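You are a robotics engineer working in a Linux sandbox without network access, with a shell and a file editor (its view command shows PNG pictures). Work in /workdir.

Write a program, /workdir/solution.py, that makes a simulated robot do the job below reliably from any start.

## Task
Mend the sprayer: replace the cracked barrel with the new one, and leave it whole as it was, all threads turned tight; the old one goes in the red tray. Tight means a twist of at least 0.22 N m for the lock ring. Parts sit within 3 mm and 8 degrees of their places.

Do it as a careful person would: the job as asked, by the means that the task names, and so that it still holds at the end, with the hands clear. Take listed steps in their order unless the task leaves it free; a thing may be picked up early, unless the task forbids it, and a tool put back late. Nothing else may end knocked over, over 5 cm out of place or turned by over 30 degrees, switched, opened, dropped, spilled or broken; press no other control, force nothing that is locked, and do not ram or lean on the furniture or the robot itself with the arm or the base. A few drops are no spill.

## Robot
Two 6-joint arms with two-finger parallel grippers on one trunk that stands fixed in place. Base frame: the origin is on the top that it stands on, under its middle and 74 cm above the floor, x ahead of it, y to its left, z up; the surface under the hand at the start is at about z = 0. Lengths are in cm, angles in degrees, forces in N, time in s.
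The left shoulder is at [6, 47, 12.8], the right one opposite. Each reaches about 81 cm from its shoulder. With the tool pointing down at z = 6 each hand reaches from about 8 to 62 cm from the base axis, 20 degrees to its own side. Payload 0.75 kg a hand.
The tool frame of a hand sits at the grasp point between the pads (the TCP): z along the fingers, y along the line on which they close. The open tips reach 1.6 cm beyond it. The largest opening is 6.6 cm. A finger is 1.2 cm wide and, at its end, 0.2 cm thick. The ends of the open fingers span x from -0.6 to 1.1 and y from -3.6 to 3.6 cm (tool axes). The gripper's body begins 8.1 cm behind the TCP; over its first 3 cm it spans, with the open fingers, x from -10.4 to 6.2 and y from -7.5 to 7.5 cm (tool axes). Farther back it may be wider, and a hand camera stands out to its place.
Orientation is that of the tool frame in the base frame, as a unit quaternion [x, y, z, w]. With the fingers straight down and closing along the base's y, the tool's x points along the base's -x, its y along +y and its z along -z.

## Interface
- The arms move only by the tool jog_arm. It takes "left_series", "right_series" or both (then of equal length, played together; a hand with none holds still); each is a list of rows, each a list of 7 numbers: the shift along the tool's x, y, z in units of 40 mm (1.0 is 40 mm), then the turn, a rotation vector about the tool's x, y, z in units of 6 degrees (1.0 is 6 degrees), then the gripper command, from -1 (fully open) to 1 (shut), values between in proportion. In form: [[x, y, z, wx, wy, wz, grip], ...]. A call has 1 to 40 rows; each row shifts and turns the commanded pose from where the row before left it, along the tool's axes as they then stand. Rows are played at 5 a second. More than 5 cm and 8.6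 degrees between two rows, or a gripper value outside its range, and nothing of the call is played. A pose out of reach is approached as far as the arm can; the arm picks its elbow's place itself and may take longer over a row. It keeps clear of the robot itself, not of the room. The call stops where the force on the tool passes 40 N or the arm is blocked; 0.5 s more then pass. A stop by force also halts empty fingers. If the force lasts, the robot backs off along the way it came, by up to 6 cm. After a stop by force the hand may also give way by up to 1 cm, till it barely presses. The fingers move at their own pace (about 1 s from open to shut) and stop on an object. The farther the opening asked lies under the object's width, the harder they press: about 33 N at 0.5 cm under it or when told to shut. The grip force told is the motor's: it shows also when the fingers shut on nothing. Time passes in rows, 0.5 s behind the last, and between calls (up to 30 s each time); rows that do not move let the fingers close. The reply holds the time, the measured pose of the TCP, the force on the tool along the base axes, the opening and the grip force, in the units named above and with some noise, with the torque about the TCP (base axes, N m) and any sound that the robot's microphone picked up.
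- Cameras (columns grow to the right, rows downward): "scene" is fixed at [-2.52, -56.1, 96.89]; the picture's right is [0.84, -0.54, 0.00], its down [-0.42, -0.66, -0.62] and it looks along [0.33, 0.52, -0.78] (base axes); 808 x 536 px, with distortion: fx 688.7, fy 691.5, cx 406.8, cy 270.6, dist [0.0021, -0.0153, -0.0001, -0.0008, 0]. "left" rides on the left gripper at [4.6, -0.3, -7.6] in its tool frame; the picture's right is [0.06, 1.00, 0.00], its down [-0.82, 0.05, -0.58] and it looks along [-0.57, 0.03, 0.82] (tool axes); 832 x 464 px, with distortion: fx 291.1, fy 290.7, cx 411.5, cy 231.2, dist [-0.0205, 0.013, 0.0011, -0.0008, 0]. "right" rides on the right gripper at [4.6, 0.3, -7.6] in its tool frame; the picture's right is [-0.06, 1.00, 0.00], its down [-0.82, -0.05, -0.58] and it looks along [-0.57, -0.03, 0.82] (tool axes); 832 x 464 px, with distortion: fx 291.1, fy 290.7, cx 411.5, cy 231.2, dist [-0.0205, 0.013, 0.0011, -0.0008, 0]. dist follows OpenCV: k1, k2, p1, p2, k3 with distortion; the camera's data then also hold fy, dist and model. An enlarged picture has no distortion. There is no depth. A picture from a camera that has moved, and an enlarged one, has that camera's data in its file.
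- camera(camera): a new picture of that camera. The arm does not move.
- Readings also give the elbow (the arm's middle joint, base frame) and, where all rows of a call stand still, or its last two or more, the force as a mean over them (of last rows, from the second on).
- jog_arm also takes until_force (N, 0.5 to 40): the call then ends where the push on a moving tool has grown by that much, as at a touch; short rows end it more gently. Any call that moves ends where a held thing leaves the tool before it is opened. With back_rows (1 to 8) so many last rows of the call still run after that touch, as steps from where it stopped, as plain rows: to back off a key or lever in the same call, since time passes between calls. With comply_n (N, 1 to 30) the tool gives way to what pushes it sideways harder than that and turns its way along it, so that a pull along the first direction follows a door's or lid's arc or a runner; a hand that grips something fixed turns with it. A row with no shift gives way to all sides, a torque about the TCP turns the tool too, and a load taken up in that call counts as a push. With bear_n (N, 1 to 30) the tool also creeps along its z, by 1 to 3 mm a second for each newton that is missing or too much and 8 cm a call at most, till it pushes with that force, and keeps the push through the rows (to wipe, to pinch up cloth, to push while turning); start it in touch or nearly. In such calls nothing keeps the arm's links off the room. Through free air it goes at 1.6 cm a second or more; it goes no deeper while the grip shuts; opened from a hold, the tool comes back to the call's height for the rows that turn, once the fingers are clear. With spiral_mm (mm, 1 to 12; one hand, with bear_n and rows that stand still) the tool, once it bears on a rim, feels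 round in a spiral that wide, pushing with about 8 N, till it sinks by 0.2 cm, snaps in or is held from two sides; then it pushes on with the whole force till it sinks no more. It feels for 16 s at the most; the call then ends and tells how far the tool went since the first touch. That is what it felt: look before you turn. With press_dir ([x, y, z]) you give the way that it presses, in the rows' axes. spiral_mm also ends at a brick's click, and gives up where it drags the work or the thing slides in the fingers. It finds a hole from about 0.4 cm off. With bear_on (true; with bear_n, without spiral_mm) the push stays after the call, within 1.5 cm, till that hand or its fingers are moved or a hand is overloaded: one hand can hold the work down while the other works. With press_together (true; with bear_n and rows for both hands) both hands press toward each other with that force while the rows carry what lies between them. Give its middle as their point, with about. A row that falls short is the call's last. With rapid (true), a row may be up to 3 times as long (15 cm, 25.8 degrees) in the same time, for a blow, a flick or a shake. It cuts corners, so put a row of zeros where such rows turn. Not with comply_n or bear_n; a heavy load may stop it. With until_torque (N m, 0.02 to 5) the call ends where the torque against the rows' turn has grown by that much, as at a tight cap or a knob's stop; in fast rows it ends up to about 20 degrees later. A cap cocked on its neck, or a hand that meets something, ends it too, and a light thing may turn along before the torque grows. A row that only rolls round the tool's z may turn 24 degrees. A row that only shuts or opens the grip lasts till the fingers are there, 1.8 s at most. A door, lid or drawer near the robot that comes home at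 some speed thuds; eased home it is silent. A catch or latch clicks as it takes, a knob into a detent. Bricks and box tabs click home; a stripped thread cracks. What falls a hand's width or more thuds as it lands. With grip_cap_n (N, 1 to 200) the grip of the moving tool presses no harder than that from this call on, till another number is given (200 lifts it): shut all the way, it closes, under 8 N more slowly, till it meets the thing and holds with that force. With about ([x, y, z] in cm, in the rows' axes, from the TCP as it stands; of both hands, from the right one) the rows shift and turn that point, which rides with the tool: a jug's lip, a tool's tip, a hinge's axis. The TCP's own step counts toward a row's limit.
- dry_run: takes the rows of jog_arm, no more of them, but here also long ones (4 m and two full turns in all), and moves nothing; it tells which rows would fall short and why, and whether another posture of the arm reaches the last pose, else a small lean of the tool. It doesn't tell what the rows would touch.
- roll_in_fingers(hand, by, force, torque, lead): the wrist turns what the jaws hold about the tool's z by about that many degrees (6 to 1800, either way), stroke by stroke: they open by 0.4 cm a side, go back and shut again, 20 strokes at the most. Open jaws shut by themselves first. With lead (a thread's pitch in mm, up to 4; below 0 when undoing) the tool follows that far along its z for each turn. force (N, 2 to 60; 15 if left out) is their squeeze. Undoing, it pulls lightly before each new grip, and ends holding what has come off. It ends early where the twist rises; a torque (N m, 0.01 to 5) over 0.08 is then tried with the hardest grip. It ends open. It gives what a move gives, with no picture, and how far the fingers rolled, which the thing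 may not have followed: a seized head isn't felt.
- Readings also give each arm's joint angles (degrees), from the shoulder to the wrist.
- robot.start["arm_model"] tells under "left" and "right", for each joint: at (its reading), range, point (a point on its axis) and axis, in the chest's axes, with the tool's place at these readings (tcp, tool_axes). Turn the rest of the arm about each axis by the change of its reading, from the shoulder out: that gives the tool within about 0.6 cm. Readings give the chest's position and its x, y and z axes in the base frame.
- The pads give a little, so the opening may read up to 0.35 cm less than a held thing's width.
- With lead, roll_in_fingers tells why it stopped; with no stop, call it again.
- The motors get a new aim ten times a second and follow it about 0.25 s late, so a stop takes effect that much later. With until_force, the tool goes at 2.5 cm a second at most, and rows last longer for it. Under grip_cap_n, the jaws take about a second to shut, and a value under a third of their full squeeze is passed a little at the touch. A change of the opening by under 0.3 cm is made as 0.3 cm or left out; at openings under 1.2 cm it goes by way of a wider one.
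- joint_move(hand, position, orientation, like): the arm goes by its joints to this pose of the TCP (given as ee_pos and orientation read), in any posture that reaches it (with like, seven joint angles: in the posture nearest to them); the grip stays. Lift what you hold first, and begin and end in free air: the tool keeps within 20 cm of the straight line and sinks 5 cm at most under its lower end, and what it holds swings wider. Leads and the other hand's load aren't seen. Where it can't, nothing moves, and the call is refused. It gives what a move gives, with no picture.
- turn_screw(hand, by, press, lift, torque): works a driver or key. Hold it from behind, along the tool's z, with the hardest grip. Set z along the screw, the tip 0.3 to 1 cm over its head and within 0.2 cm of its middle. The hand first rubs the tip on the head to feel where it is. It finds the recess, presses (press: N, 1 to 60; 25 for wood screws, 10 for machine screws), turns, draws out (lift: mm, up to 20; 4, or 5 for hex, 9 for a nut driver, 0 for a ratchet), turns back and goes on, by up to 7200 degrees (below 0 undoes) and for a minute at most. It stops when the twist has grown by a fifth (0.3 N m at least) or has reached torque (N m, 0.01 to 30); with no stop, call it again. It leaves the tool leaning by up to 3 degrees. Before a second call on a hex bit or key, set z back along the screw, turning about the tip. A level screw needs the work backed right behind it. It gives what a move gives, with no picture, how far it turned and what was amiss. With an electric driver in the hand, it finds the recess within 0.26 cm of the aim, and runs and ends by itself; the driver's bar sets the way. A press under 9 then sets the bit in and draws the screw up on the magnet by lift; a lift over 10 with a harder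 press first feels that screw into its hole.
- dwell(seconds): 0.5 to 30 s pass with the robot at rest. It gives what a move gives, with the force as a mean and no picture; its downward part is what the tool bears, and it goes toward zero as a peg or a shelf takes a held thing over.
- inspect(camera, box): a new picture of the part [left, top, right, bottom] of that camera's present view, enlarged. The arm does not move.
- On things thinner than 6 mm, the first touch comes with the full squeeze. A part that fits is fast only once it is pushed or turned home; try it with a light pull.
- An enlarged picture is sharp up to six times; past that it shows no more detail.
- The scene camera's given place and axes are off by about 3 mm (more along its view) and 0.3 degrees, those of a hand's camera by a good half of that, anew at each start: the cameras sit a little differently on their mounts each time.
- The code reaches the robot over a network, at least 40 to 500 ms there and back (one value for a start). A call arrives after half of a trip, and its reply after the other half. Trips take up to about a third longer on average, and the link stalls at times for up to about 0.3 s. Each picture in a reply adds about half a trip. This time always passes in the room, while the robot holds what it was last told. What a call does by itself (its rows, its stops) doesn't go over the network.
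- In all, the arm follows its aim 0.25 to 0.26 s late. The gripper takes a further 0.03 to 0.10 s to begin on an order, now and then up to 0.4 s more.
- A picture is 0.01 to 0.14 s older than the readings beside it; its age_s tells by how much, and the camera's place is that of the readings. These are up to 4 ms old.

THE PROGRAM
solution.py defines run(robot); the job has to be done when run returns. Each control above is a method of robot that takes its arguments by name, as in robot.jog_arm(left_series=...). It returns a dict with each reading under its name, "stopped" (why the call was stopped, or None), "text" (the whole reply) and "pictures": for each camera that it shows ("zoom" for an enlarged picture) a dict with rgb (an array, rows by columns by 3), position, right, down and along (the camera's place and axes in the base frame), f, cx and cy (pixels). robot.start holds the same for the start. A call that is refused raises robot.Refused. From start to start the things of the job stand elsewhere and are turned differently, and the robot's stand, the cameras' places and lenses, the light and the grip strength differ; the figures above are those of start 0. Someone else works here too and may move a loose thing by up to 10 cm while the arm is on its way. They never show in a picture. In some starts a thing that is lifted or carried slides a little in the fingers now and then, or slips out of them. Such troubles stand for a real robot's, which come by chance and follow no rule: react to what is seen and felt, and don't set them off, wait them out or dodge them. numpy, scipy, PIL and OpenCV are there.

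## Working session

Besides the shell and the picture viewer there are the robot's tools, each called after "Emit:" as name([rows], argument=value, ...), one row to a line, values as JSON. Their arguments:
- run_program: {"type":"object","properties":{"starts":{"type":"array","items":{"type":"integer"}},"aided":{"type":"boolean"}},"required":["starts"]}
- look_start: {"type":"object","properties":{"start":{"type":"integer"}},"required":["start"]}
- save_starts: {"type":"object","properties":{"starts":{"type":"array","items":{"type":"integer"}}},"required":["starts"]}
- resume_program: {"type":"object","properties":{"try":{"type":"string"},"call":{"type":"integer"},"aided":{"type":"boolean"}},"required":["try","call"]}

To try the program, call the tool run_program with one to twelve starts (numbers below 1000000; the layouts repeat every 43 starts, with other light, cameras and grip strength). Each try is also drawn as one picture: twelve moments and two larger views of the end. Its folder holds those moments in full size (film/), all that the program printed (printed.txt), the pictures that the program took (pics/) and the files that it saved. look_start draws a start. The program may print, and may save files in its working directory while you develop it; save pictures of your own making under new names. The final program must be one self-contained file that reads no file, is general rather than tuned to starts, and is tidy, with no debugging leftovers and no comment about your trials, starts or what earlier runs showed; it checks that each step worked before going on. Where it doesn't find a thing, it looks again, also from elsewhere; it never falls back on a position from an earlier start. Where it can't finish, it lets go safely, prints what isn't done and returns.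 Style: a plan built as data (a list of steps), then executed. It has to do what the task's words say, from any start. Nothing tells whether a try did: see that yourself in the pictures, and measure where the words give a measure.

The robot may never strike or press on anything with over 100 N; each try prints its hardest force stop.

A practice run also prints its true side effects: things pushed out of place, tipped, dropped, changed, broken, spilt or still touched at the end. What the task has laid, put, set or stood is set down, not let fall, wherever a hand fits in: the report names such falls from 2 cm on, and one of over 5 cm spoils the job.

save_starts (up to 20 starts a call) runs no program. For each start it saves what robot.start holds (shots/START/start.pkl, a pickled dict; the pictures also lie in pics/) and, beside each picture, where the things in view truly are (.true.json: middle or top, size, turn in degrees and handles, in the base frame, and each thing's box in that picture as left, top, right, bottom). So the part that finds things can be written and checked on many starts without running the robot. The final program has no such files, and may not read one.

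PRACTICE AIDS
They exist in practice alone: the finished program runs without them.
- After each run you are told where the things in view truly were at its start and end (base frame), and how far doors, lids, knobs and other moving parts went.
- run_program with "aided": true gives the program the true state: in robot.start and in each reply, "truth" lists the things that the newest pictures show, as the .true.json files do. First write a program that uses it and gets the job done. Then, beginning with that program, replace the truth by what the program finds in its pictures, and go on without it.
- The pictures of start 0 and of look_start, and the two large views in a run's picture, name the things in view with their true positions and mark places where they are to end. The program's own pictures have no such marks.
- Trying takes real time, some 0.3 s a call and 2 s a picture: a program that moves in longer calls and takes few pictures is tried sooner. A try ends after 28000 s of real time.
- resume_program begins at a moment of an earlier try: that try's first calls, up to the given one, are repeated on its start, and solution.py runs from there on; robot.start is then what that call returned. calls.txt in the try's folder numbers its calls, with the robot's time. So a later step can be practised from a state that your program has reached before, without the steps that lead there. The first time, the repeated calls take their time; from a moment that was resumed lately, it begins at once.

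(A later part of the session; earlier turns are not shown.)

Emit:
run_program(starts=[109,152,181,182,174,180,177,189,191,160,176,178], aided=true)

```text
start 109: the program ran to its end; ended at 600 s after 298 calls; force stops 0; side effects: none; picture: runs/037_start109/film.png
truly, at the start (base frame, cm): hand sprayer middle [25.8, 6.4, 7.9], turned -113.0 degrees; barrel middle [43.3, -13.6, 5.3], turned 128.0 degrees; dosing cup middle [25.9, 6.5, 18.5], turned -113.0 degrees; lock ring middle [25.9, 6.5, 15.9], turned -113.0 degrees; scrap top [16.8, 28.8, 0.4], turned -96.0 degrees; trap bucket middle [24.4, -45.0, 4.3], turned -90.0 degrees; leaflet middle [51.5, -45.0, 13.3], turned -90.0 degrees; leaflet middle [50.2, 14.7, 13.3], turned -95.0 degrees; trap roof middle [33.4, -30.0, 0.9], turned -90.0 degrees; trap funnel middle [17.9, -30.0, 2.2], turned -90.0 degrees; red tray middle [16.8, 28.8, 1.2], turned -96.0 degrees
truly, at the end (base frame, cm): hand sprayer middle [26.3, 6.9, 7.9], turned -113.0 degrees; dosing cup middle [26.3, 7.1, 18.5], turned -112.0 degrees; lock ring middle [26.3, 7.1, 15.9], turned -136.0 degrees; cracked barrel middle [16.7, 28.8, 5.7], turned -110.0 degrees; scrap top [16.8, 28.8, 0.4], turned -96.0 degrees; trap bucket middle [24.4, -45.0, 4.3], turned -90.0 degrees; leaflet middle [51.5, -45.0, 13.3], turned -90.0 degrees; lure basket middle [18.9, -62.5, 2.2], turned -90.0 degrees; trap funnel middle [17.9, -30.0, 2.2], turned -90.0 degrees; trap roof middle [33.4, -30.0, 0.9], turned -90.0 degrees; red tray middle [16.8, 28.8, 1.2], turned -96.0 degrees; leaflet middle [52.5, 61.0, 69.3], turned -90.0 degrees

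start 152: the program ran to its end; ended at 677 s after 331 calls; force stops 0; side effects: none; picture: runs/037_start152/film.png
truly, at the start (base frame, cm): hand sprayer middle [25.8, 6.4, 7.9], turned -113.0 degrees; barrel middle [43.3, -13.6, 5.3], turned 128.0 degrees; dosing cup middle [25.9, 6.5, 18.5], turned -113.0 degrees; lock ring middle [25.9, 6.5, 15.9], turned -113.0 degrees; scrap top [16.8, 28.8, 0.4], turned -96.0 degrees; trap bucket middle [24.4, -45.0, 4.3], turned -90.0 degrees; leaflet middle [51.5, -45.0, 13.3], turned -90.0 degrees; leaflet middle [50.2, 14.7, 13.3], turned -95.0 degrees; red tray middle [16.8, 28.8, 1.2], turned -96.0 degrees; trap roof middle [33.4, -30.0, 0.9], turned -90.0 degrees; trap funnel middle [17.9, -30.0, 2.2], turned -90.0 degrees
truly, at the end (base frame, cm): hand sprayer middle [25.6, 6.7, 7.9], turned -113.0 degrees; dosing cup middle [25.7, 6.9, 18.5], turned -112.0 degrees; lock ring middle [25.7, 6.8, 15.9], turned -146.0 degrees; cracked barrel middle [16.8, 28.8, 5.7], turned -111.0 degrees; scrap top [16.8, 28.8, 0.4], turned -96.0 degrees; trap bucket middle [24.4, -45.0, 4.3], turned -90.0 degrees; leaflet middle [51.5, -45.0, 13.3], turned -90.0 degrees; lure basket middle [18.9, -62.5, 2.2], turned -90.0 degrees; trap funnel middle [17.9, -30.0, 2.2], turned -90.0 degrees; trap roof middle [33.4, -30.0, 0.9], turned -90.0 degrees; red tray middle [16.8, 28.8, 1.2], turned -96.0 degrees; leaflet middle [52.5, 61.0, 69.3], turned -90.0 degrees

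start 181: the program ran to its end; ended at 574 s after 302 calls; force stops 0; side effects: none; picture: runs/037_start181/film.png
truly, at the start (base frame, cm): hand sprayer middle [27.7, 5.6, 7.9], turned -98.0 degrees; barrel middle [45.1, -4.1, 5.3], turned 31.0 degrees; dosing cup middle [27.7, 5.8, 18.5], turned -98.0 degrees; lock ring middle [27.7, 5.8, 15.9], turned -98.0 degrees; scrap top [35.2, 31.0, 0.4], turned -90.0 degrees; trap bucket middle [34.4, -45.0, 4.3], turned -90.0 degrees; red tray middle [35.2, 31.0, 1.2], turned -90.0 degrees; lure basket middle [28.9, -62.5, 2.2], turned -90.0 degrees; trap funnel middle [27.9, -30.0, 2.2], turned -90.0 degrees; trap roof middle [43.4, -30.0, 0.9], turned -90.0 degrees; leaflet middle [61.5, -45.0, 13.3], turned -90.0 degrees; leaflet middle [60.4, 10.5, 13.3], turned -88.0 degrees
truly, at the end (base frame, cm): hand sprayer middle [28.1, 5.4, 7.9], turned -98.0 degrees; dosing cup middle [28.1, 5.5, 18.5], turned -99.0 degrees; lock ring middle [28.1, 5.5, 15.9], turned -113.0 degrees; cracked barrel middle [35.4, 30.8, 5.7], turned -75.0 degrees; scrap top [35.2, 31.0, 0.4], turned -90.0 degrees; trap bucket middle [34.4, -45.0, 4.3], turned -90.0 degrees; lure basket middle [28.9, -62.5, 2.2], turned -90.0 degrees; trap funnel middle [27.9, -30.0, 2.2], turned -90.0 degrees; red tray middle [35.2, 31.0, 1.2], turned -90.0 degrees; trap roof middle [43.4, -30.0, 0.9], turned -90.0 degrees; leaflet middle [61.5, -45.0, 13.3], turned -90.0 degrees

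start 182: the program ran to its end; ended at 619 s after 320 calls; force stops 0; side effects: none; picture: runs/037_start182/film.png
truly, at the start (base frame, cm): hand sprayer middle [23.4, 1.4, 7.9], turned -65.0 degrees; barrel middle [44.1, 9.7, 5.3], turned 7.0 degrees; dosing cup middle [23.3, 1.5, 18.5], turned -65.0 degrees; lock ring middle [23.3, 1.5, 15.9], turned -65.0 degrees; scrap top [32.0, 25.3, 0.4], turned -95.0 degrees; trap bucket middle [34.4, -45.0, 4.3], turned -90.0 degrees; red tray middle [32.0, 25.3, 1.2], turned -95.0 degrees; lure basket middle [28.9, -62.5, 2.2], turned -90.0 degrees; trap funnel middle [27.9, -30.0, 2.2], turned -90.0 degrees; trap roof middle [43.4, -30.0, 0.9], turned -90.0 degrees; leaflet middle [61.5, -45.0, 13.3], turned -90.0 degrees; leaflet middle [60.2, 8.9, 13.3], turned -90.0 degrees
truly, at the end (base frame, cm): hand sprayer middle [23.8, 1.9, 7.9], turned -66.0 degrees; dosing cup middle [23.8, 2.1, 18.5], turned -65.0 degrees; lock ring middle [23.8, 2.0, 15.9], turned -88.0 degrees; cracked barrel middle [32.0, 25.3, 5.7], turned -20.0 degrees; scrap top [32.0, 25.3, 0.4], turned -95.0 degrees; trap bucket middle [34.4, -45.0, 4.3], turned -90.0 degrees; lure basket middle [28.9, -62.5, 2.2], turned -90.0 degrees; trap funnel middle [27.9, -30.0, 2.2], turned -90.0 degrees; trap roof middle [43.4, -30.0, 0.9], turned -90.0 degrees; red tray middle [32.0, 25.3, 1.2], turned -95.0 degrees; leaflet middle [61.5, -45.0, 13.3], turned -90.0 degrees

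start 174: the program ran to its end; ended at 702 s after 331 calls; force stops 0; side effects: none; picture: runs/037_start174/film.png
truly, at the start (base frame, cm): hand sprayer middle [43.6, -7.6, 7.9], turned -82.0 degrees; barrel middle [30.2, -14.0, 5.8], turned -79.0 degrees; dosing cup middle [43.5, -7.5, 18.5], turned -82.0 degrees; lock ring middle [43.5, -7.5, 15.9], turned -82.0 degrees; scrap top [23.0, 8.6, 0.4], turned 1.0 degrees; red tray middle [23.0, 8.6, 1.2], turned 1.0 degrees; trap funnel middle [27.9, -35.0, 2.2], turned -90.0 degrees; trap roof middle [43.4, -35.0, 0.9], turned -90.0 degrees; leaflet middle [61.3, 2.0, 13.3], turned -90.0 degrees; trap bucket middle [34.4, -50.0, 4.3], turned -90.0 degrees
truly, at the end (base frame, cm): hand sprayer middle [42.6, -7.9, 7.9], turned -82.0 degrees; dosing cup middle [42.6, -7.8, 18.5], turned -96.0 degrees; lock ring middle [42.6, -7.8, 15.9], turned -87.0 degrees; cracked barrel middle [23.1, 12.2, 5.7], turned -135.0 degrees; scrap top [23.0, 8.6, 0.4], turned 1.0 degrees; trap bucket middle [34.4, -50.0, 4.3], turned -90.0 degrees; trap funnel middle [27.9, -35.0, 2.2], turned -90.0 degrees; lure basket middle [28.9, -67.5, 2.2], turned -90.0 degrees; trap roof middle [43.4, -35.0, 0.9], turned -90.0 degrees; leaflet middle [61.5, -50.0, 13.3], turned -90.0 degrees

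start 180: the program ran to its end; ended at 544 s after 307 calls; force stops 0; side effects: none; picture: runs/037_start180/film.png
truly, at the start (base frame, cm): hand sprayer middle [26.1, 1.4, 7.9], turned -85.0 degrees; barrel middle [8.2, -7.9, 5.3], turned -165.0 degrees; dosing cup middle [26.1, 1.5, 18.5], turned -85.0 degrees; lock ring middle [26.1, 1.5, 15.9], turned -85.0 degrees; scrap top [16.1, 27.7, 0.4], turned -114.0 degrees; trap bucket middle [24.4, -45.0, 4.3], turned -90.0 degrees; leaflet middle [51.5, -45.0, 13.3], turned -90.0 degrees; trap roof middle [33.4, -30.0, 0.9], turned -90.0 degrees; trap funnel middle [17.9, -30.0, 2.2], turned -90.0 degrees; leaflet middle [46.2, 0.0, 13.3], turned -88.0 degrees; red tray middle [16.1, 27.7, 1.2], turned -114.0 degrees
truly, at the end (base frame, cm): hand sprayer middle [26.7, 1.8, 7.9], turned -85.0 degrees; dosing cup middle [26.6, 2.0, 18.5], turned -85.0 degrees; lock ring middle [26.6, 2.0, 15.9], turned -108.0 degrees; cracked barrel middle [16.3, 27.3, 5.7], turned -67.0 degrees; scrap top [16.1, 27.7, 0.4], turned -114.0 degrees; trap bucket middle [24.4, -45.0, 4.3], turned -90.0 degrees; leaflet middle [51.5, -45.0, 13.3], turned -90.0 degrees; lure basket middle [18.9, -62.5, 2.2], turned -90.0 degrees; trap funnel middle [17.9, -30.0, 2.2], turned -90.0 degrees; trap roof middle [33.4, -30.0, 0.9], turned -90.0 degrees; red tray middle [16.1, 27.7, 1.2], turned -114.0 degrees

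start 177: the program ran to its end; ended at 656 s after 303 calls; force stops 0; side effects: none; picture: runs/037_start177/film.png
truly, at the start (base frame, cm): hand sprayer middle [31.3, 7.9, 7.9], turned -83.0 degrees; barrel middle [18.1, -6.4, 1.8], turned -87.0 degrees; dosing cup middle [31.3, 8.0, 18.5], turned -83.0 degrees; lock ring middle [31.3, 8.0, 15.9], turned -83.0 degrees; scrap top [32.6, 30.6, 0.4], turned -64.0 degrees; trap bucket middle [29.4, -40.0, 4.3], turned -90.0 degrees; lure basket middle [23.9, -57.5, 2.2], turned -90.0 degrees; red tray middle [32.6, 30.6, 1.2], turned -64.0 degrees; leaflet middle [54.6, 21.3, 13.3], turned -85.0 degrees; leaflet middle [56.5, -40.0, 13.3], turned -90.0 degrees; trap funnel middle [22.9, -25.0, 2.2], turned -90.0 degrees; trap roof middle [38.4, -25.0, 0.9], turned -90.0 degrees
truly, at the end (base frame, cm): hand sprayer middle [31.7, 7.9, 7.9], turned -83.0 degrees; dosing cup middle [31.7, 8.1, 18.5], turned -82.0 degrees; lock ring middle [31.7, 8.0, 15.9], turned -111.0 degrees; cracked barrel middle [32.6, 30.4, 5.7], turned -47.0 degrees; scrap top [32.6, 30.6, 0.4], turned -64.0 degrees; trap bucket middle [29.4, -40.0, 4.3], turned -90.0 degrees; lure basket middle [23.9, -57.5, 2.2], turned -90.0 degrees; red tray middle [32.6, 30.6, 1.2], turned -64.0 degrees; leaflet middle [56.5, -40.0, 13.3], turned -90.0 degrees; trap funnel middle [22.9, -25.0, 2.2], turned -90.0 degrees; trap roof middle [38.4, -25.0, 0.9], turned -90.0 degrees; leaflet middle [54.6, 21.3, 13.3], turned -85.0 degrees

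start 189: the program ran to its end; ended at 619 s after 302 calls; force stops 0; side effects: none; picture: runs/037_start189/film.png
truly, at the start (base frame, cm): hand sprayer middle [24.2, -0.4, 7.9], turned -119.0 degrees; barrel middle [28.2, -27.3, 2.0], turned -180.0 degrees; dosing cup middle [24.3, -0.3, 18.5], turned -119.0 degrees; lock ring middle [24.3, -0.3, 15.9], turned -119.0 degrees; scrap top [13.6, 22.7, 0.4], turned -58.0 degrees; trap bucket middle [24.4, -50.0, 4.3], turned -90.0 degrees; leaflet middle [51.5, -50.0, 13.3], turned -90.0 degrees; leaflet middle [50.7, 7.3, 13.3], turned -91.0 degrees; trap roof middle [33.4, -35.0, 0.9], turned -90.0 degrees; trap funnel middle [17.9, -35.0, 2.2], turned -90.0 degrees; red tray middle [13.6, 22.7, 1.2], turned -58.0 degrees
truly, at the end (base frame, cm): hand sprayer middle [23.1, -0.4, 7.9], turned -117.0 degrees; dosing cup middle [23.1, -0.2, 18.5], turned -117.0 degrees; lock ring middle [23.1, -0.3, 15.9], turned -148.0 degrees; cracked barrel middle [13.4, 22.9, 5.7], turned -103.0 degrees; scrap top [13.6, 22.7, 0.4], turned -58.0 degrees; trap bucket middle [24.4, -50.0, 4.3], turned -90.0 degrees; leaflet middle [51.5, -50.0, 13.3], turned -90.0 degrees; trap funnel middle [17.9, -35.0, 2.2], turned -90.0 degrees; trap roof middle [33.4, -35.0, 0.9], turned -90.0 degrees; lure basket middle [18.9, -67.5, 2.2], turned -90.0 degrees; red tray middle [13.6, 22.7, 1.2], turned -58.0 degrees

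start 191: the program ran to its end; ended at 561 s after 299 calls; force stops 0; side effects: none; picture: runs/037_start191/film.png
truly, at the start (base frame, cm): hand sprayer middle [31.2, 5.1, 7.9], turned -98.0 degrees; barrel middle [17.9, 2.3, 5.3], turned 142.0 degrees; dosing cup middle [31.2, 5.3, 18.5], turned -98.0 degrees; lock ring middle [31.2, 5.3, 15.9], turned -98.0 degrees; scrap top [23.8, 30.5, 0.4], turned -106.0 degrees; trap bucket middle [24.4, -45.0, 4.3], turned -90.0 degrees; leaflet middle [51.5, -45.0, 13.3], turned -90.0 degrees; red tray middle [23.8, 30.5, 1.2], turned -106.0 degrees; leaflet middle [50.3, 7.4, 13.3], turned -93.0 degrees; trap roof middle [33.4, -30.0, 0.9], turned -90.0 degrees; trap funnel middle [17.9, -30.0, 2.2], turned -90.0 degrees
truly, at the end (base frame, cm): hand sprayer middle [31.2, 5.5, 7.9], turned -98.0 degrees; dosing cup middle [31.3, 5.6, 18.5], turned -98.0 degrees; lock ring middle [31.3, 5.6, 15.9], turned -116.0 degrees; cracked barrel middle [23.6, 30.4, 5.7], turned -82.0 degrees; scrap top [23.8, 30.5, 0.4], turned -106.0 degrees; trap bucket middle [24.4, -45.0, 4.3], turned -90.0 degrees; leaflet middle [51.5, -45.0, 13.3], turned -90.0 degrees; lure basket middle [18.9, -62.5, 2.2], turned -90.0 degrees; red tray middle [23.8, 30.5, 1.2], turned -106.0 degrees; trap funnel middle [17.9, -30.0, 2.2], turned -90.0 degrees; trap roof middle [33.4, -30.0, 0.9], turned -90.0 degrees; leaflet middle [52.5, 61.0, 69.3], turned -90.0 degrees

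start 160: the program ran to its end; ended at 603 s after 310 calls; force stops 0; side effects: none; picture: runs/037_start160/film.png
truly, at the start (base frame, cm): hand sprayer middle [23.2, 12.3, 7.9], turned -64.0 degrees; barrel middle [18.4, -11.5, 5.3], turned -161.0 degrees; dosing cup middle [23.1, 12.4, 18.5], turned -64.0 degrees; lock ring middle [23.1, 12.4, 15.9], turned -64.0 degrees; scrap top [41.7, 8.8, 0.4], turned 12.0 degrees; trap bucket middle [34.4, -45.0, 4.3], turned -90.0 degrees; lure basket middle [28.9, -62.5, 2.2], turned -90.0 degrees; trap funnel middle [27.9, -30.0, 2.2], turned -90.0 degrees; trap roof middle [43.4, -30.0, 0.9], turned -90.0 degrees; leaflet middle [61.5, -45.0, 13.3], turned -90.0 degrees; red tray middle [41.7, 8.8, 1.2], turned 12.0 degrees
truly, at the end (base frame, cm): hand sprayer middle [23.3, 12.4, 7.9], turned -72.0 degrees; dosing cup middle [23.3, 12.5, 18.5], turned -72.0 degrees; lock ring middle [23.3, 12.6, 15.9], turned -75.0 degrees; cracked barrel middle [41.8, 8.9, 5.7], turned -62.0 degrees; scrap top [41.7, 8.8, 0.4], turned 12.0 degrees; trap bucket middle [34.4, -45.0, 4.3], turned -90.0 degrees; lure basket middle [28.9, -62.5, 2.2], turned -90.0 degrees; trap funnel middle [27.9, -30.0, 2.2], turned -90.0 degrees; trap roof middle [43.4, -30.0, 0.9], turned -90.0 degrees; leaflet middle [61.5, -45.0, 13.3], turned -90.0 degrees

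start 176: the program ran to its end; ended at 583 s after 307 calls; force stops 0; side effects: none; picture: runs/037_start176/film.png
truly, at the start (base frame, cm): hand sprayer middle [23.2, -13.6, 7.9], turned -69.0 degrees; barrel middle [37.1, -16.9, 5.3], turned -42.0 degrees; dosing cup middle [23.1, -13.5, 18.5], turned -69.0 degrees; lock ring middle [23.1, -13.5, 15.9], turned -69.0 degrees; scrap top [31.7, 7.3, 0.4], turned -112.0 degrees; trap funnel middle [27.9, -50.0, 2.2], turned -90.0 degrees; trap roof middle [43.4, -50.0, 0.9], turned -90.0 degrees; trap bucket middle [34.4, -65.0, 4.3], turned -90.0 degrees; leaflet middle [61.5, -65.0, 13.3], turned -90.0 degrees
truly, at the end (base frame, cm): hand sprayer middle [23.2, -13.4, 7.9], turned -71.0 degrees; dosing cup middle [23.2, -13.3, 18.5], turned -68.0 degrees; lock ring middle [23.1, -13.3, 15.9], turned -99.0 degrees; cracked barrel middle [33.2, 8.5, 5.7], turned -37.0 degrees; scrap top [33.1, 8.6, 0.4], turned -121.0 degrees; trap funnel middle [27.9, -50.0, 2.2], turned -90.0 degrees; trap bucket middle [34.4, -65.0, 4.3], turned -90.0 degrees; trap roof middle [43.4, -50.0, 0.9], turned -90.0 degrees; leaflet middle [61.5, -65.0, 13.3], turned -90.0 degrees

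start 178: the program ran to its end; ended at 548 s after 317 calls; force stops 0; side effects: none; picture: runs/037_start178/film.png
truly, at the start (base frame, cm): hand sprayer middle [22.9, -5.7, 7.9], turned -87.0 degrees; barrel middle [33.7, 0.7, 5.3], turned -129.0 degrees; dosing cup middle [22.9, -5.6, 18.5], turned -87.0 degrees; lock ring middle [22.9, -5.6, 15.9], turned -87.0 degrees; scrap top [28.5, 15.5, 0.4], turned -103.0 degrees; trap funnel middle [27.9, -40.0, 2.2], turned -90.0 degrees; leaflet middle [60.0, -7.8, 13.3], turned -90.0 degrees; red tray middle [28.5, 15.5, 1.2], turned -103.0 degrees; leaflet middle [62.5, 51.0, 69.3], turned -90.0 degrees
truly, at the end (base frame, cm): hand sprayer middle [24.5, -5.1, 7.9], turned -87.0 degrees; barrel middle [24.5, -4.9, 12.6], turned 154.0 degrees; pump plunger middle [24.5, -5.0, 15.4], turned -95.0 degrees; dosing cup middle [31.3, -0.6, 2.3], turned 53.0 degrees; lock ring middle [24.5, -5.0, 15.9], turned -92.0 degrees; cracked barrel middle [28.3, 15.6, 5.7], turned -57.0 degrees; scrap top [28.5, 15.5, 0.4], turned -103.0 degrees; trap bucket middle [34.4, -55.0, 4.3], turned -90.0 degrees; trap funnel middle [27.9, -40.0, 2.2], turned -90.0 degrees; trap roof middle [43.4, -40.0, 0.9], turned -90.0 degrees; lure basket middle [28.9, -72.5, 2.2], turned -90.0 degrees; leaflet middle [61.5, -55.0, 13.3], turned -90.0 degrees
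```

```bash
cd /workdir/runs; awk '/STEP 12/,/END/' 037_start178/trace.txt | grep -v errors | cut -c1-260
```

```text
281  484.8  === STEP 12 put on the dosing cup real 780 s
281  484.8  install dosing cup
281  484.8   look_for dosing cup
281  484.8   bring dosing cup
281  484.8   hold_sprayer
281  484.8   pick_up L dosing cup <[38.17 26.96  0.06] y-30 t0.0> <[0.15 0.   2.7 ] y180 t180.0>
282  488.6    travel L <[38.3  26.88  9.76] y150 t180.0> off [ 0.11 -0.5  -0.51] 1.1 q [-32.  10. 103.  -1.  67.  -2.]
283  488.6    locate dosing cup m0.96 q0.96 s1.00 [37.96 26.92  2.1 ] y-29.9 t0.5 TRUE [38.8, 28.1, 2.1] y-44 t0
285  491.7    settle L 1 calls off [-0.01  0.06 -0.03] 0.1
286  491.7    locate dosing cup m0.89 q0.90 s1.00 [37.98 26.91  2.12] y-29.9 t0.6 TRUE [38.8, 28.1, 2.1] y-44 t0
288  494.5    settle L 1 calls off [ 0.01  0.   -0.07] 0.2
289  496.4    shut L [10] None [38.08 26.82  2.63] w4.62 F[-1.1  0.7  3.9] tw0.01 q6 -1.8
290  498.2   insert dosing cup
291  504.2    travel L <[10.92  5.95 25.05] y107 t179.8> off [-0.13 -0.04  0.48] 2.0 q [-84.  11.  71.   2.  98. -11.]
292  504.2    locate sprayer m0.86 q0.98 s0.48 [10.88  6.09  7.83] y-87.6 t0.3 TRUE [12.3, 6.7, 7.9] y-88 t0
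292  504.2    hold q0.91 s0.66 /1 foot [ 0.11 -0.08  2.55] axis [ -0.56  -0.62 -57.29] mid [10.69  5.97 25.02] TRUE [12.2, 6.6, 25.0] y-87 t2 h 23.03
293  505.9    settle L 1 calls off [ 0.13 -0.06 -0.2 ] 0.2
294  505.9    locate sprayer m0.81 q0.94 s0.46 [10.88  6.08  7.82] y-87.8 t0.2 TRUE [12.3, 6.7, 7.9] y-88 t0
294  505.9    hold q0.91 s0.65 /1 foot [ 0.1  -0.11  2.51] axis [ -0.69  -0.49 -57.29] mid [11.02  6.06 23.53] TRUE [12.5, 6.7, 23.6] y-87 t0 h 21.56
295  507.9    settle L 1 calls off [ 0.08 -0.    0.05] 0.2
295  507.9    eases_to 16.50 0.55
297  511.4     bear L [4.00 2.37] 1.33 [11.02  6.17 18.96] w4.59 F[ 1.4 -9.6  9.8] tw0.04 q6 -10.1
298  513.4     bear L [4.00 1.54] -0.00 [11.02  6.17 18.97] w4.59 F[-0.1 -7.2  7.2] tw0.04 q6 -10.1
299  514.4    open L [] None [11.05  6.2  18.95] w6.60 F[ 0.5 -3.1  2.2] tw-0.02 q6 -10.1
301  516.4   locate sprayer m0.91 q0.91 s0.91 [10.91  6.08  7.84] y-88.1 t0.2 TRUE [12.3, 6.7, 7.9] y-88 t0
301  516.4   spot dosing cup 16.5 q0.94 h16.49 t1; q0.93 h16.51 t1; q0.93 h16.54 t1; q0.48 h18.44 t3; q0.49 h18.91 t3; TRUE [12.4, 6.8, 18.5] y-87 t0
301  516.4  PRINT done: put on the dosing cup
301  516.4  === STEP 13 slide the sprayer back real 844 s
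301  516.4  put_sprayer_back
302  520.6   travel L <[29. 47. 33.] y180 t180.0> off [ 0.27  0.19 -0.38] 1.3 q [  1. -20.  92.  -1. 109.   1.]
303  520.6   locate red tray m0.78 q0.92 s0.46 [28.78 15.22 -0.06] y75.8 t2.7 TRUE [28.5, 15.5, 1.2] y-103 t0
303  520.6   shift_sprayer <[23.07 -5.68  0.  ] y-88 t0.0>
303  520.6    slide <[23.07 -5.68  0.  ] y-88 t0.0>
307  528.6       NOTE jog_arm ['heard: thud']
307  528.6    let_go_of_sprayer
308  529.8     open R [5.00] None [ 25.09 -13.76   9.56] w5.05 F[-5.9 -3.1  3.3] tw-0.01 q6 -148.4
309  532.0   let_go_of_sprayer
309  532.0   find sprayer [R]
310  536.7    travel R <[ 18.48 -16.63  27.  ] y-112 t180.0> off [-0.   -0.14 -0.3 ] 1.0 q [68. -5. 89. -1. 97.  1.]
311  536.7    locate sprayer m0.74 q0.75 s1.00 [24.46 -5.21  7.9 ] y-87.5 t0.8 TRUE [24.5, -5.1, 7.9] y-87 t0
311  536.7  PRINT done: slide the sprayer back
311  536.7  === STEP 14 see that the cracked barrel is still in the tray real 874 s
311  536.7  keep_in_tray cracked barrel
311  536.7    find red tray
312  540.7     travel R <[ 29. -47.  33.] y180 t180.0> off [ 0.31 -0.12  0.18] 1.5 q [ -2. -21.  91.   2. 110.  -1.]
313  543.3     travel L <[21.79 24.98 21.  ] y126 t180.0> off [-0.07 -0.07  0.23] 0.6 q [-55. -17. 111.   1.  86.  -1.]
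314  543.3     locate red tray m0.89 q0.90 s0.82 [27.75 14.18  0.41] y77.8 t3.3 TRUE [28.5, 15.5, 1.2] y-103 t0
314  543.3    find cracked barrel
315  544.6     travel L <[20.97 24.43 21.  ] y124 t180.0> off [0.02 0.04 0.04] 0.5 q [-57. -16. 111.   0.  86.  -0.]
316  544.6     locate cracked barrel m0.91 q0.92 s0.82 [27.62 14.35  5.1 ] y-42.0 t0.6 TRUE [28.3, 15.6, 5.7] y-57 t0
316  544.6   in tray True [0.14 0.17 5.89]
316  544.6  PRINT done: see that the cracked barrel is still in the tray
316  544.6  === STEP 15 take the hands clear real 879 s
317  547.7  travel L <[29. 47. 33.] y180 t180.0> off [ 0.27  0.07 -0.83] 1.7 q [  0. -20.  92.  -0. 109.   1.]
317  547.7  PRINT done: take the hands clear
317  547.7  END real 881 s cpu 33 s
```

View /workdir/runs/037_start178/film.png

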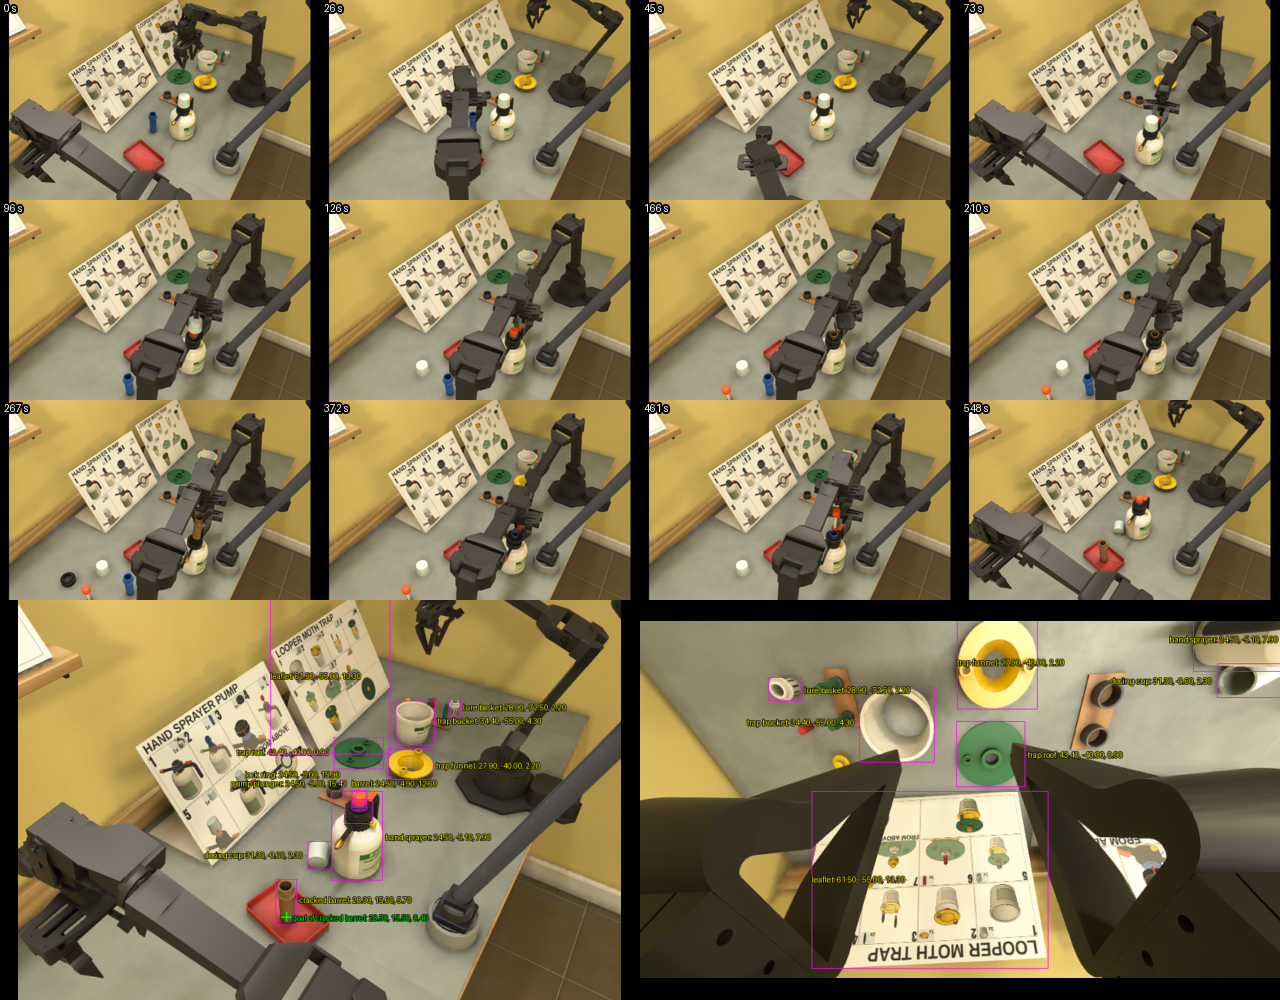

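```bash
cd /workdir; ls; wc -l src/*.py; cat src/j_sprayer.py
```

```text
dev
pics
runs
shots
solution.py
src
start0
tmp
tools_sheet.py
  118 src/a_geom.py
   94 src/b_shapes.py
  145 src/c_parts.py
  209 src/d_vision.py
  144 src/e_kin.py
  169 src/f_bench.py
  180 src/g_arm.py
  226 src/h_rig.py
  164 src/i_handling.py
  210 src/j_sprayer.py
  362 src/k_job.py
 2021 total


# ---------------------------------------------------------------- holding the sprayer

HANDLE_GRASPS = [Pose(HANDLE_BAR, pointing(180 + aside, pitch)).backed(0.2)
                 for aside in range(-75, 76, 15) for pitch in (15, 25, 40, 50)]
# What the right hand has to keep out of: the sprayer but for its bar and, at work, the left hand turning over it.
AT_REST = BODY + HANDLE[:2] + lathe("black", (15, 3.5), (22.5, 3.5))
AT_WORK = AT_REST + lathe("black", (15, 3.5), (22.5, 7.0), (22.5, 11.0), (45, 11.0))


def on_table(pose):
    return standing(*pose.p[:2], pose.yaw)


class Holding(Handling):
    """The right hand slides the sprayer to where the left can work on it from above, and steadies it."""

    first_place = steadying = None  # where the sprayer stood, and the right hand's pose as it steadies it
    grip = None  # which of the grasps it has on the handle

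    @property
    def ignored(self):
        """The first work place is chosen before the new barrel is moved out of the way."""
        return [SPRAYER] if self.work_place else [SPRAYER, NEW_BARREL]

    def survey(self):
        for arm in self.arms:
            self.go_home(arm)
        self.overlook(SPRAYER, TRAY, NEW_BARREL)
        for arm in (self.right, self.left):
            self.find(SPRAYER, [arm])
        self.find(TRAY, [self.left])
        self.find(NEW_BARREL)
        self.overlook()

    def scraping(self, targets):
        """By how much the sprayer would come too near something on its straight way to each target."""
        start = self.sprayer.p * (1, 1, 0)
        way = start + np.linspace(0, 1, 16)[:, None, None] * (targets - start)
        room = np.minimum(self.bench.free_within[cells(way)] + 0.5,
                          self.bench.distances(way + UP, self.ignored)) - SPRAYER.radius
        wanted = np.minimum(2.0, room[0] + 0.2 * np.linalg.norm(way - start, axis=2))
        return (wanted - room).max(axis=0).clip(0)

    def rate_handle_grasps(self, start, target, keep_out):
        """How well each grasp suits a slide of the sprayer from one place to another."""
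        arm, way = self.right, [start.toward(target, share) for share in np.linspace(0, 1, 5)]
        rows = [[(start @ grasp).backed(7)] + [place @ grasp for place in way] for grasp in HANDLE_GRASPS]
        ratings = self.rate(arm, rows, self.ignored, HANDLE_OPENING)
        for k in np.flatnonzero(np.isfinite(ratings)):
            balls = arm.balls(postures_for(arm.side, rows[k])[-1], HANDLE_OPENING)[0]
            gaps = distance_to(keep_out, target, balls[:, :3]) - balls[:, 3]
            room = min(gaps[:10].min() + 1.5, gaps[10:].min())
            ratings[k] += (min(room, ROOMY) - ROOMY if room > 1 else -np.inf) - abs(HANDLE_GRASPS[k].axis[1])
        return ratings

    def rate_work_place(self, place):
        """The grip that slides the sprayer there had best be one that can steady it, too."""
        def rating(start, keep_out):
            return self.rate_handle_grasps(start, place, keep_out).max()

        direct = rating(self.sprayer, AT_WORK)
        return direct if np.isfinite(direct) else min(rating(self.sprayer, AT_REST), rating(place, AT_WORK)) - 2

    def choose_work_place(self, away_from=None):
        spots = np.vstack([self.sprayer.p * (1, 1, 0), GRID[::2, ::2].reshape(-1, 3)])
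        reach = self.left.reach_to(spots)
        headroom = np.minimum(self.bench.distances(spots + 27 * UP, [SPRAYER]), self.bench.room_at(spots + 27 * UP))
        spots = spots[(reach > 28) & (reach < 45.5) & (headroom > 13)]
        costs = (0.1 * np.linalg.norm(spots - self.sprayer.p, axis=1) + 2 * self.scraping(spots)
                 + 0.4 * (self.left.reach_to(spots) - 41).clip(0))
        if away_from:
            costs += 0.6 * (20 - distance_to(away_from.shape, self.bench.places[away_from], spots)).clip(0)
        cases = [(cost + abs(turned) / 30, *spot[:2], self.sprayer.yaw + turned)
                 for cost, spot in zip(costs, spots) for turned in (0, -35, 35, -70, 70)]
        ways = []
        for cost, *place in sorted(cases)[:300]:
            if best_way(ways)[0] > ROOMY - 1 - cost:
                break
            ways.append((self.rate_work_place(standing(*place)) - cost, standing(*place)))
        if not np.isfinite(best_way(ways)[0]):
            raise Trouble("there is no place where both hands reach the sprayer")
        self.work_place = best_way(ways)[1]

    def grip_handle(self):
        self.right.shut(200)
        if not self.right.grips(HANDLE_WIDTH):
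            raise Trouble("the fingers didn't close on the sprayer's handle")
        self.right.load, self.steadying = SPRAYER, self.right.pose

    def slide(self, target):
        arm, start = self.right, on_table(self.sprayer)
        grasp = start.inverse() @ arm.pose
        legs = int(np.divide(start.gap(target), (5, 15)).max()) + 1
        for share in np.arange(1, legs + 1) / legs:
            arm.move(start.toward(target, share) @ grasp)
            self.bench.places[SPRAYER], self.steadying = on_table(arm.pose @ grasp.inverse()), arm.pose
            if not arm.grips(HANDLE_WIDTH):
                raise Trouble("the sprayer's handle has slipped")

    def sight_sprayer(self, radius):
        view = self.sight(self.left, SPRAYER, radius)
        if not view:
            raise Trouble("the left hand's camera doesn't find the sprayer")
        return view

    def stand_afresh(self):
        """Let the sprayer come to rest on its foot under the left hand's camera, and grip it as it stands."""
        self.right.open(HANDLE_OPENING)
        self.sight_sprayer(3.0)
        self.grip_handle()

    def take_handle(self, ratings):
        """Grip the handle by the grasp that is rated best."""
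        if not np.isfinite(ratings.max()):
            raise Trouble("the right hand doesn't get to the sprayer's handle")
        self.grip = ratings.argmax()
        arm, planned, grasp = self.right, self.sprayer, HANDLE_GRASPS[self.grip]
        arm.opening = HANDLE_OPENING
        self.travel(arm, (planned @ grasp).backed(7))
        if not self.watch(arm, SPRAYER, 3.0) or not self.sprayer.is_near(planned, 3.0, 15):
            raise Trouble("the sprayer isn't where it was")
        self.first_place = self.first_place or on_table(self.sprayer)
        arm.move((self.sprayer @ grasp).backed(2.5))
        arm.settle(self.sprayer @ grasp, 0.2)
        self.grip_handle()

    def let_go_of_sprayer(self):
        if self.right.load is SPRAYER:
            self.right.load = None
            self.right.open(HANDLE_OPENING)
            self.right.move(self.right.pose.backed(7))

    def shift_sprayer(self, target):
        """Slide it to a place and leave it there. The handle is taken anew unless the present grip will do."""
        ratings = self.rate_handle_grasps(self.sprayer, target, AT_REST)
        if self.right.load is not SPRAYER or ratings[self.grip] < ratings.max() - 4:
            self.let_go_of_sprayer()
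            self.take_handle(ratings)
        self.slide(target)
        self.let_go_of_sprayer()

    def hold_sprayer(self, away_from=None):
        if self.right.load is SPRAYER:
            return
        self.go_home(self.left)
        self.overlook()
        self.choose_work_place(away_from)
        if not np.isfinite(self.rate_handle_grasps(self.sprayer, self.work_place, AT_WORK).max()):
            self.shift_sprayer(self.work_place)
            self.find(SPRAYER, [self.right])
        self.take_handle(self.rate_handle_grasps(self.sprayer, self.work_place, AT_WORK))
        self.slide(self.work_place)
        self.go_to_look(self.left, SPRAYER, self.sprayer(SPRAYER.middle))
        self.stand_afresh()
        if self.left.reach_to(self.sprayer.p) > 47:
            self.let_go_of_sprayer()
            raise Trouble("the sprayer didn't come along")

    def take_for(self, part, destination):
        """Pick a part up for a destination, first getting the right hand and the sprayer out of the way
        if that is needed. Returns the arm that has it."""
        way = self.way_to_take(part, destination)
        if not way and self.right.load is SPRAYER:
            self.let_go_of_sprayer()
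            way = self.way_to_take(part, destination)
        if not way and distance_to(part.shape, self.bench.places[part], self.sprayer.p[None])[0] < 18:
            self.hold_sprayer(away_from=part)
            self.let_go_of_sprayer()
            way = self.way_to_take(part, destination)
        if not way:
            self.bench.lose(part)
            raise Trouble(f"the {part.name} is out of the hands' reach")
        arm, place, grasp = way
        if arm is self.right:
            self.let_go_of_sprayer()
        self.pick_up(arm, part, place, grasp)
        return arm

    def is_at_hand(self, part):
        place = self.bench.places[part]
        return (place.tilt < 10 and bool(self.grasps(self.left, part, [0]))
                and (self.right.load is SPRAYER or self.awkwardness(part, place.p[None])[0] < HANDY))

    def bring(self, part):
        """Get a part to stand upright where the left hand can take it from above. That may take
        the right hand first, or laying it on its side if it is upside down."""
        for _ in range(5):
            if part not in self.bench.places:
                self.find(part)
            if self.is_at_hand(part):
                return
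            self.park(self.take_for(part, self.parking))
        raise Trouble(f"the {part.name} doesn't get within the left hand's reach")

    def put_sprayer_back(self):
        """Slide it to where it stood, or as far as that way is still free."""
        self.go_home(self.left)
        self.overlook(TRAY)
        way = [on_table(self.sprayer).toward(self.first_place, share) for share in np.linspace(0, 1, 20)]
        room = self.bench.distances(np.array([place.p for place in way]) + UP, [SPRAYER])
        blocked = np.flatnonzero(room < min(room[0], SPRAYER.radius) - 1)
        target = way[max(blocked[0] - 4, 0) if len(blocked) else -1]
        if not self.sprayer.is_near(target, 2.0, 8):
            self.shift_sprayer(target)
        self.let_go_of_sprayer()
        self.find(SPRAYER, [self.right])
        if not self.sprayer.is_near(target, 3.0, 18):
            raise Trouble("the sprayer isn't back in its place")
```

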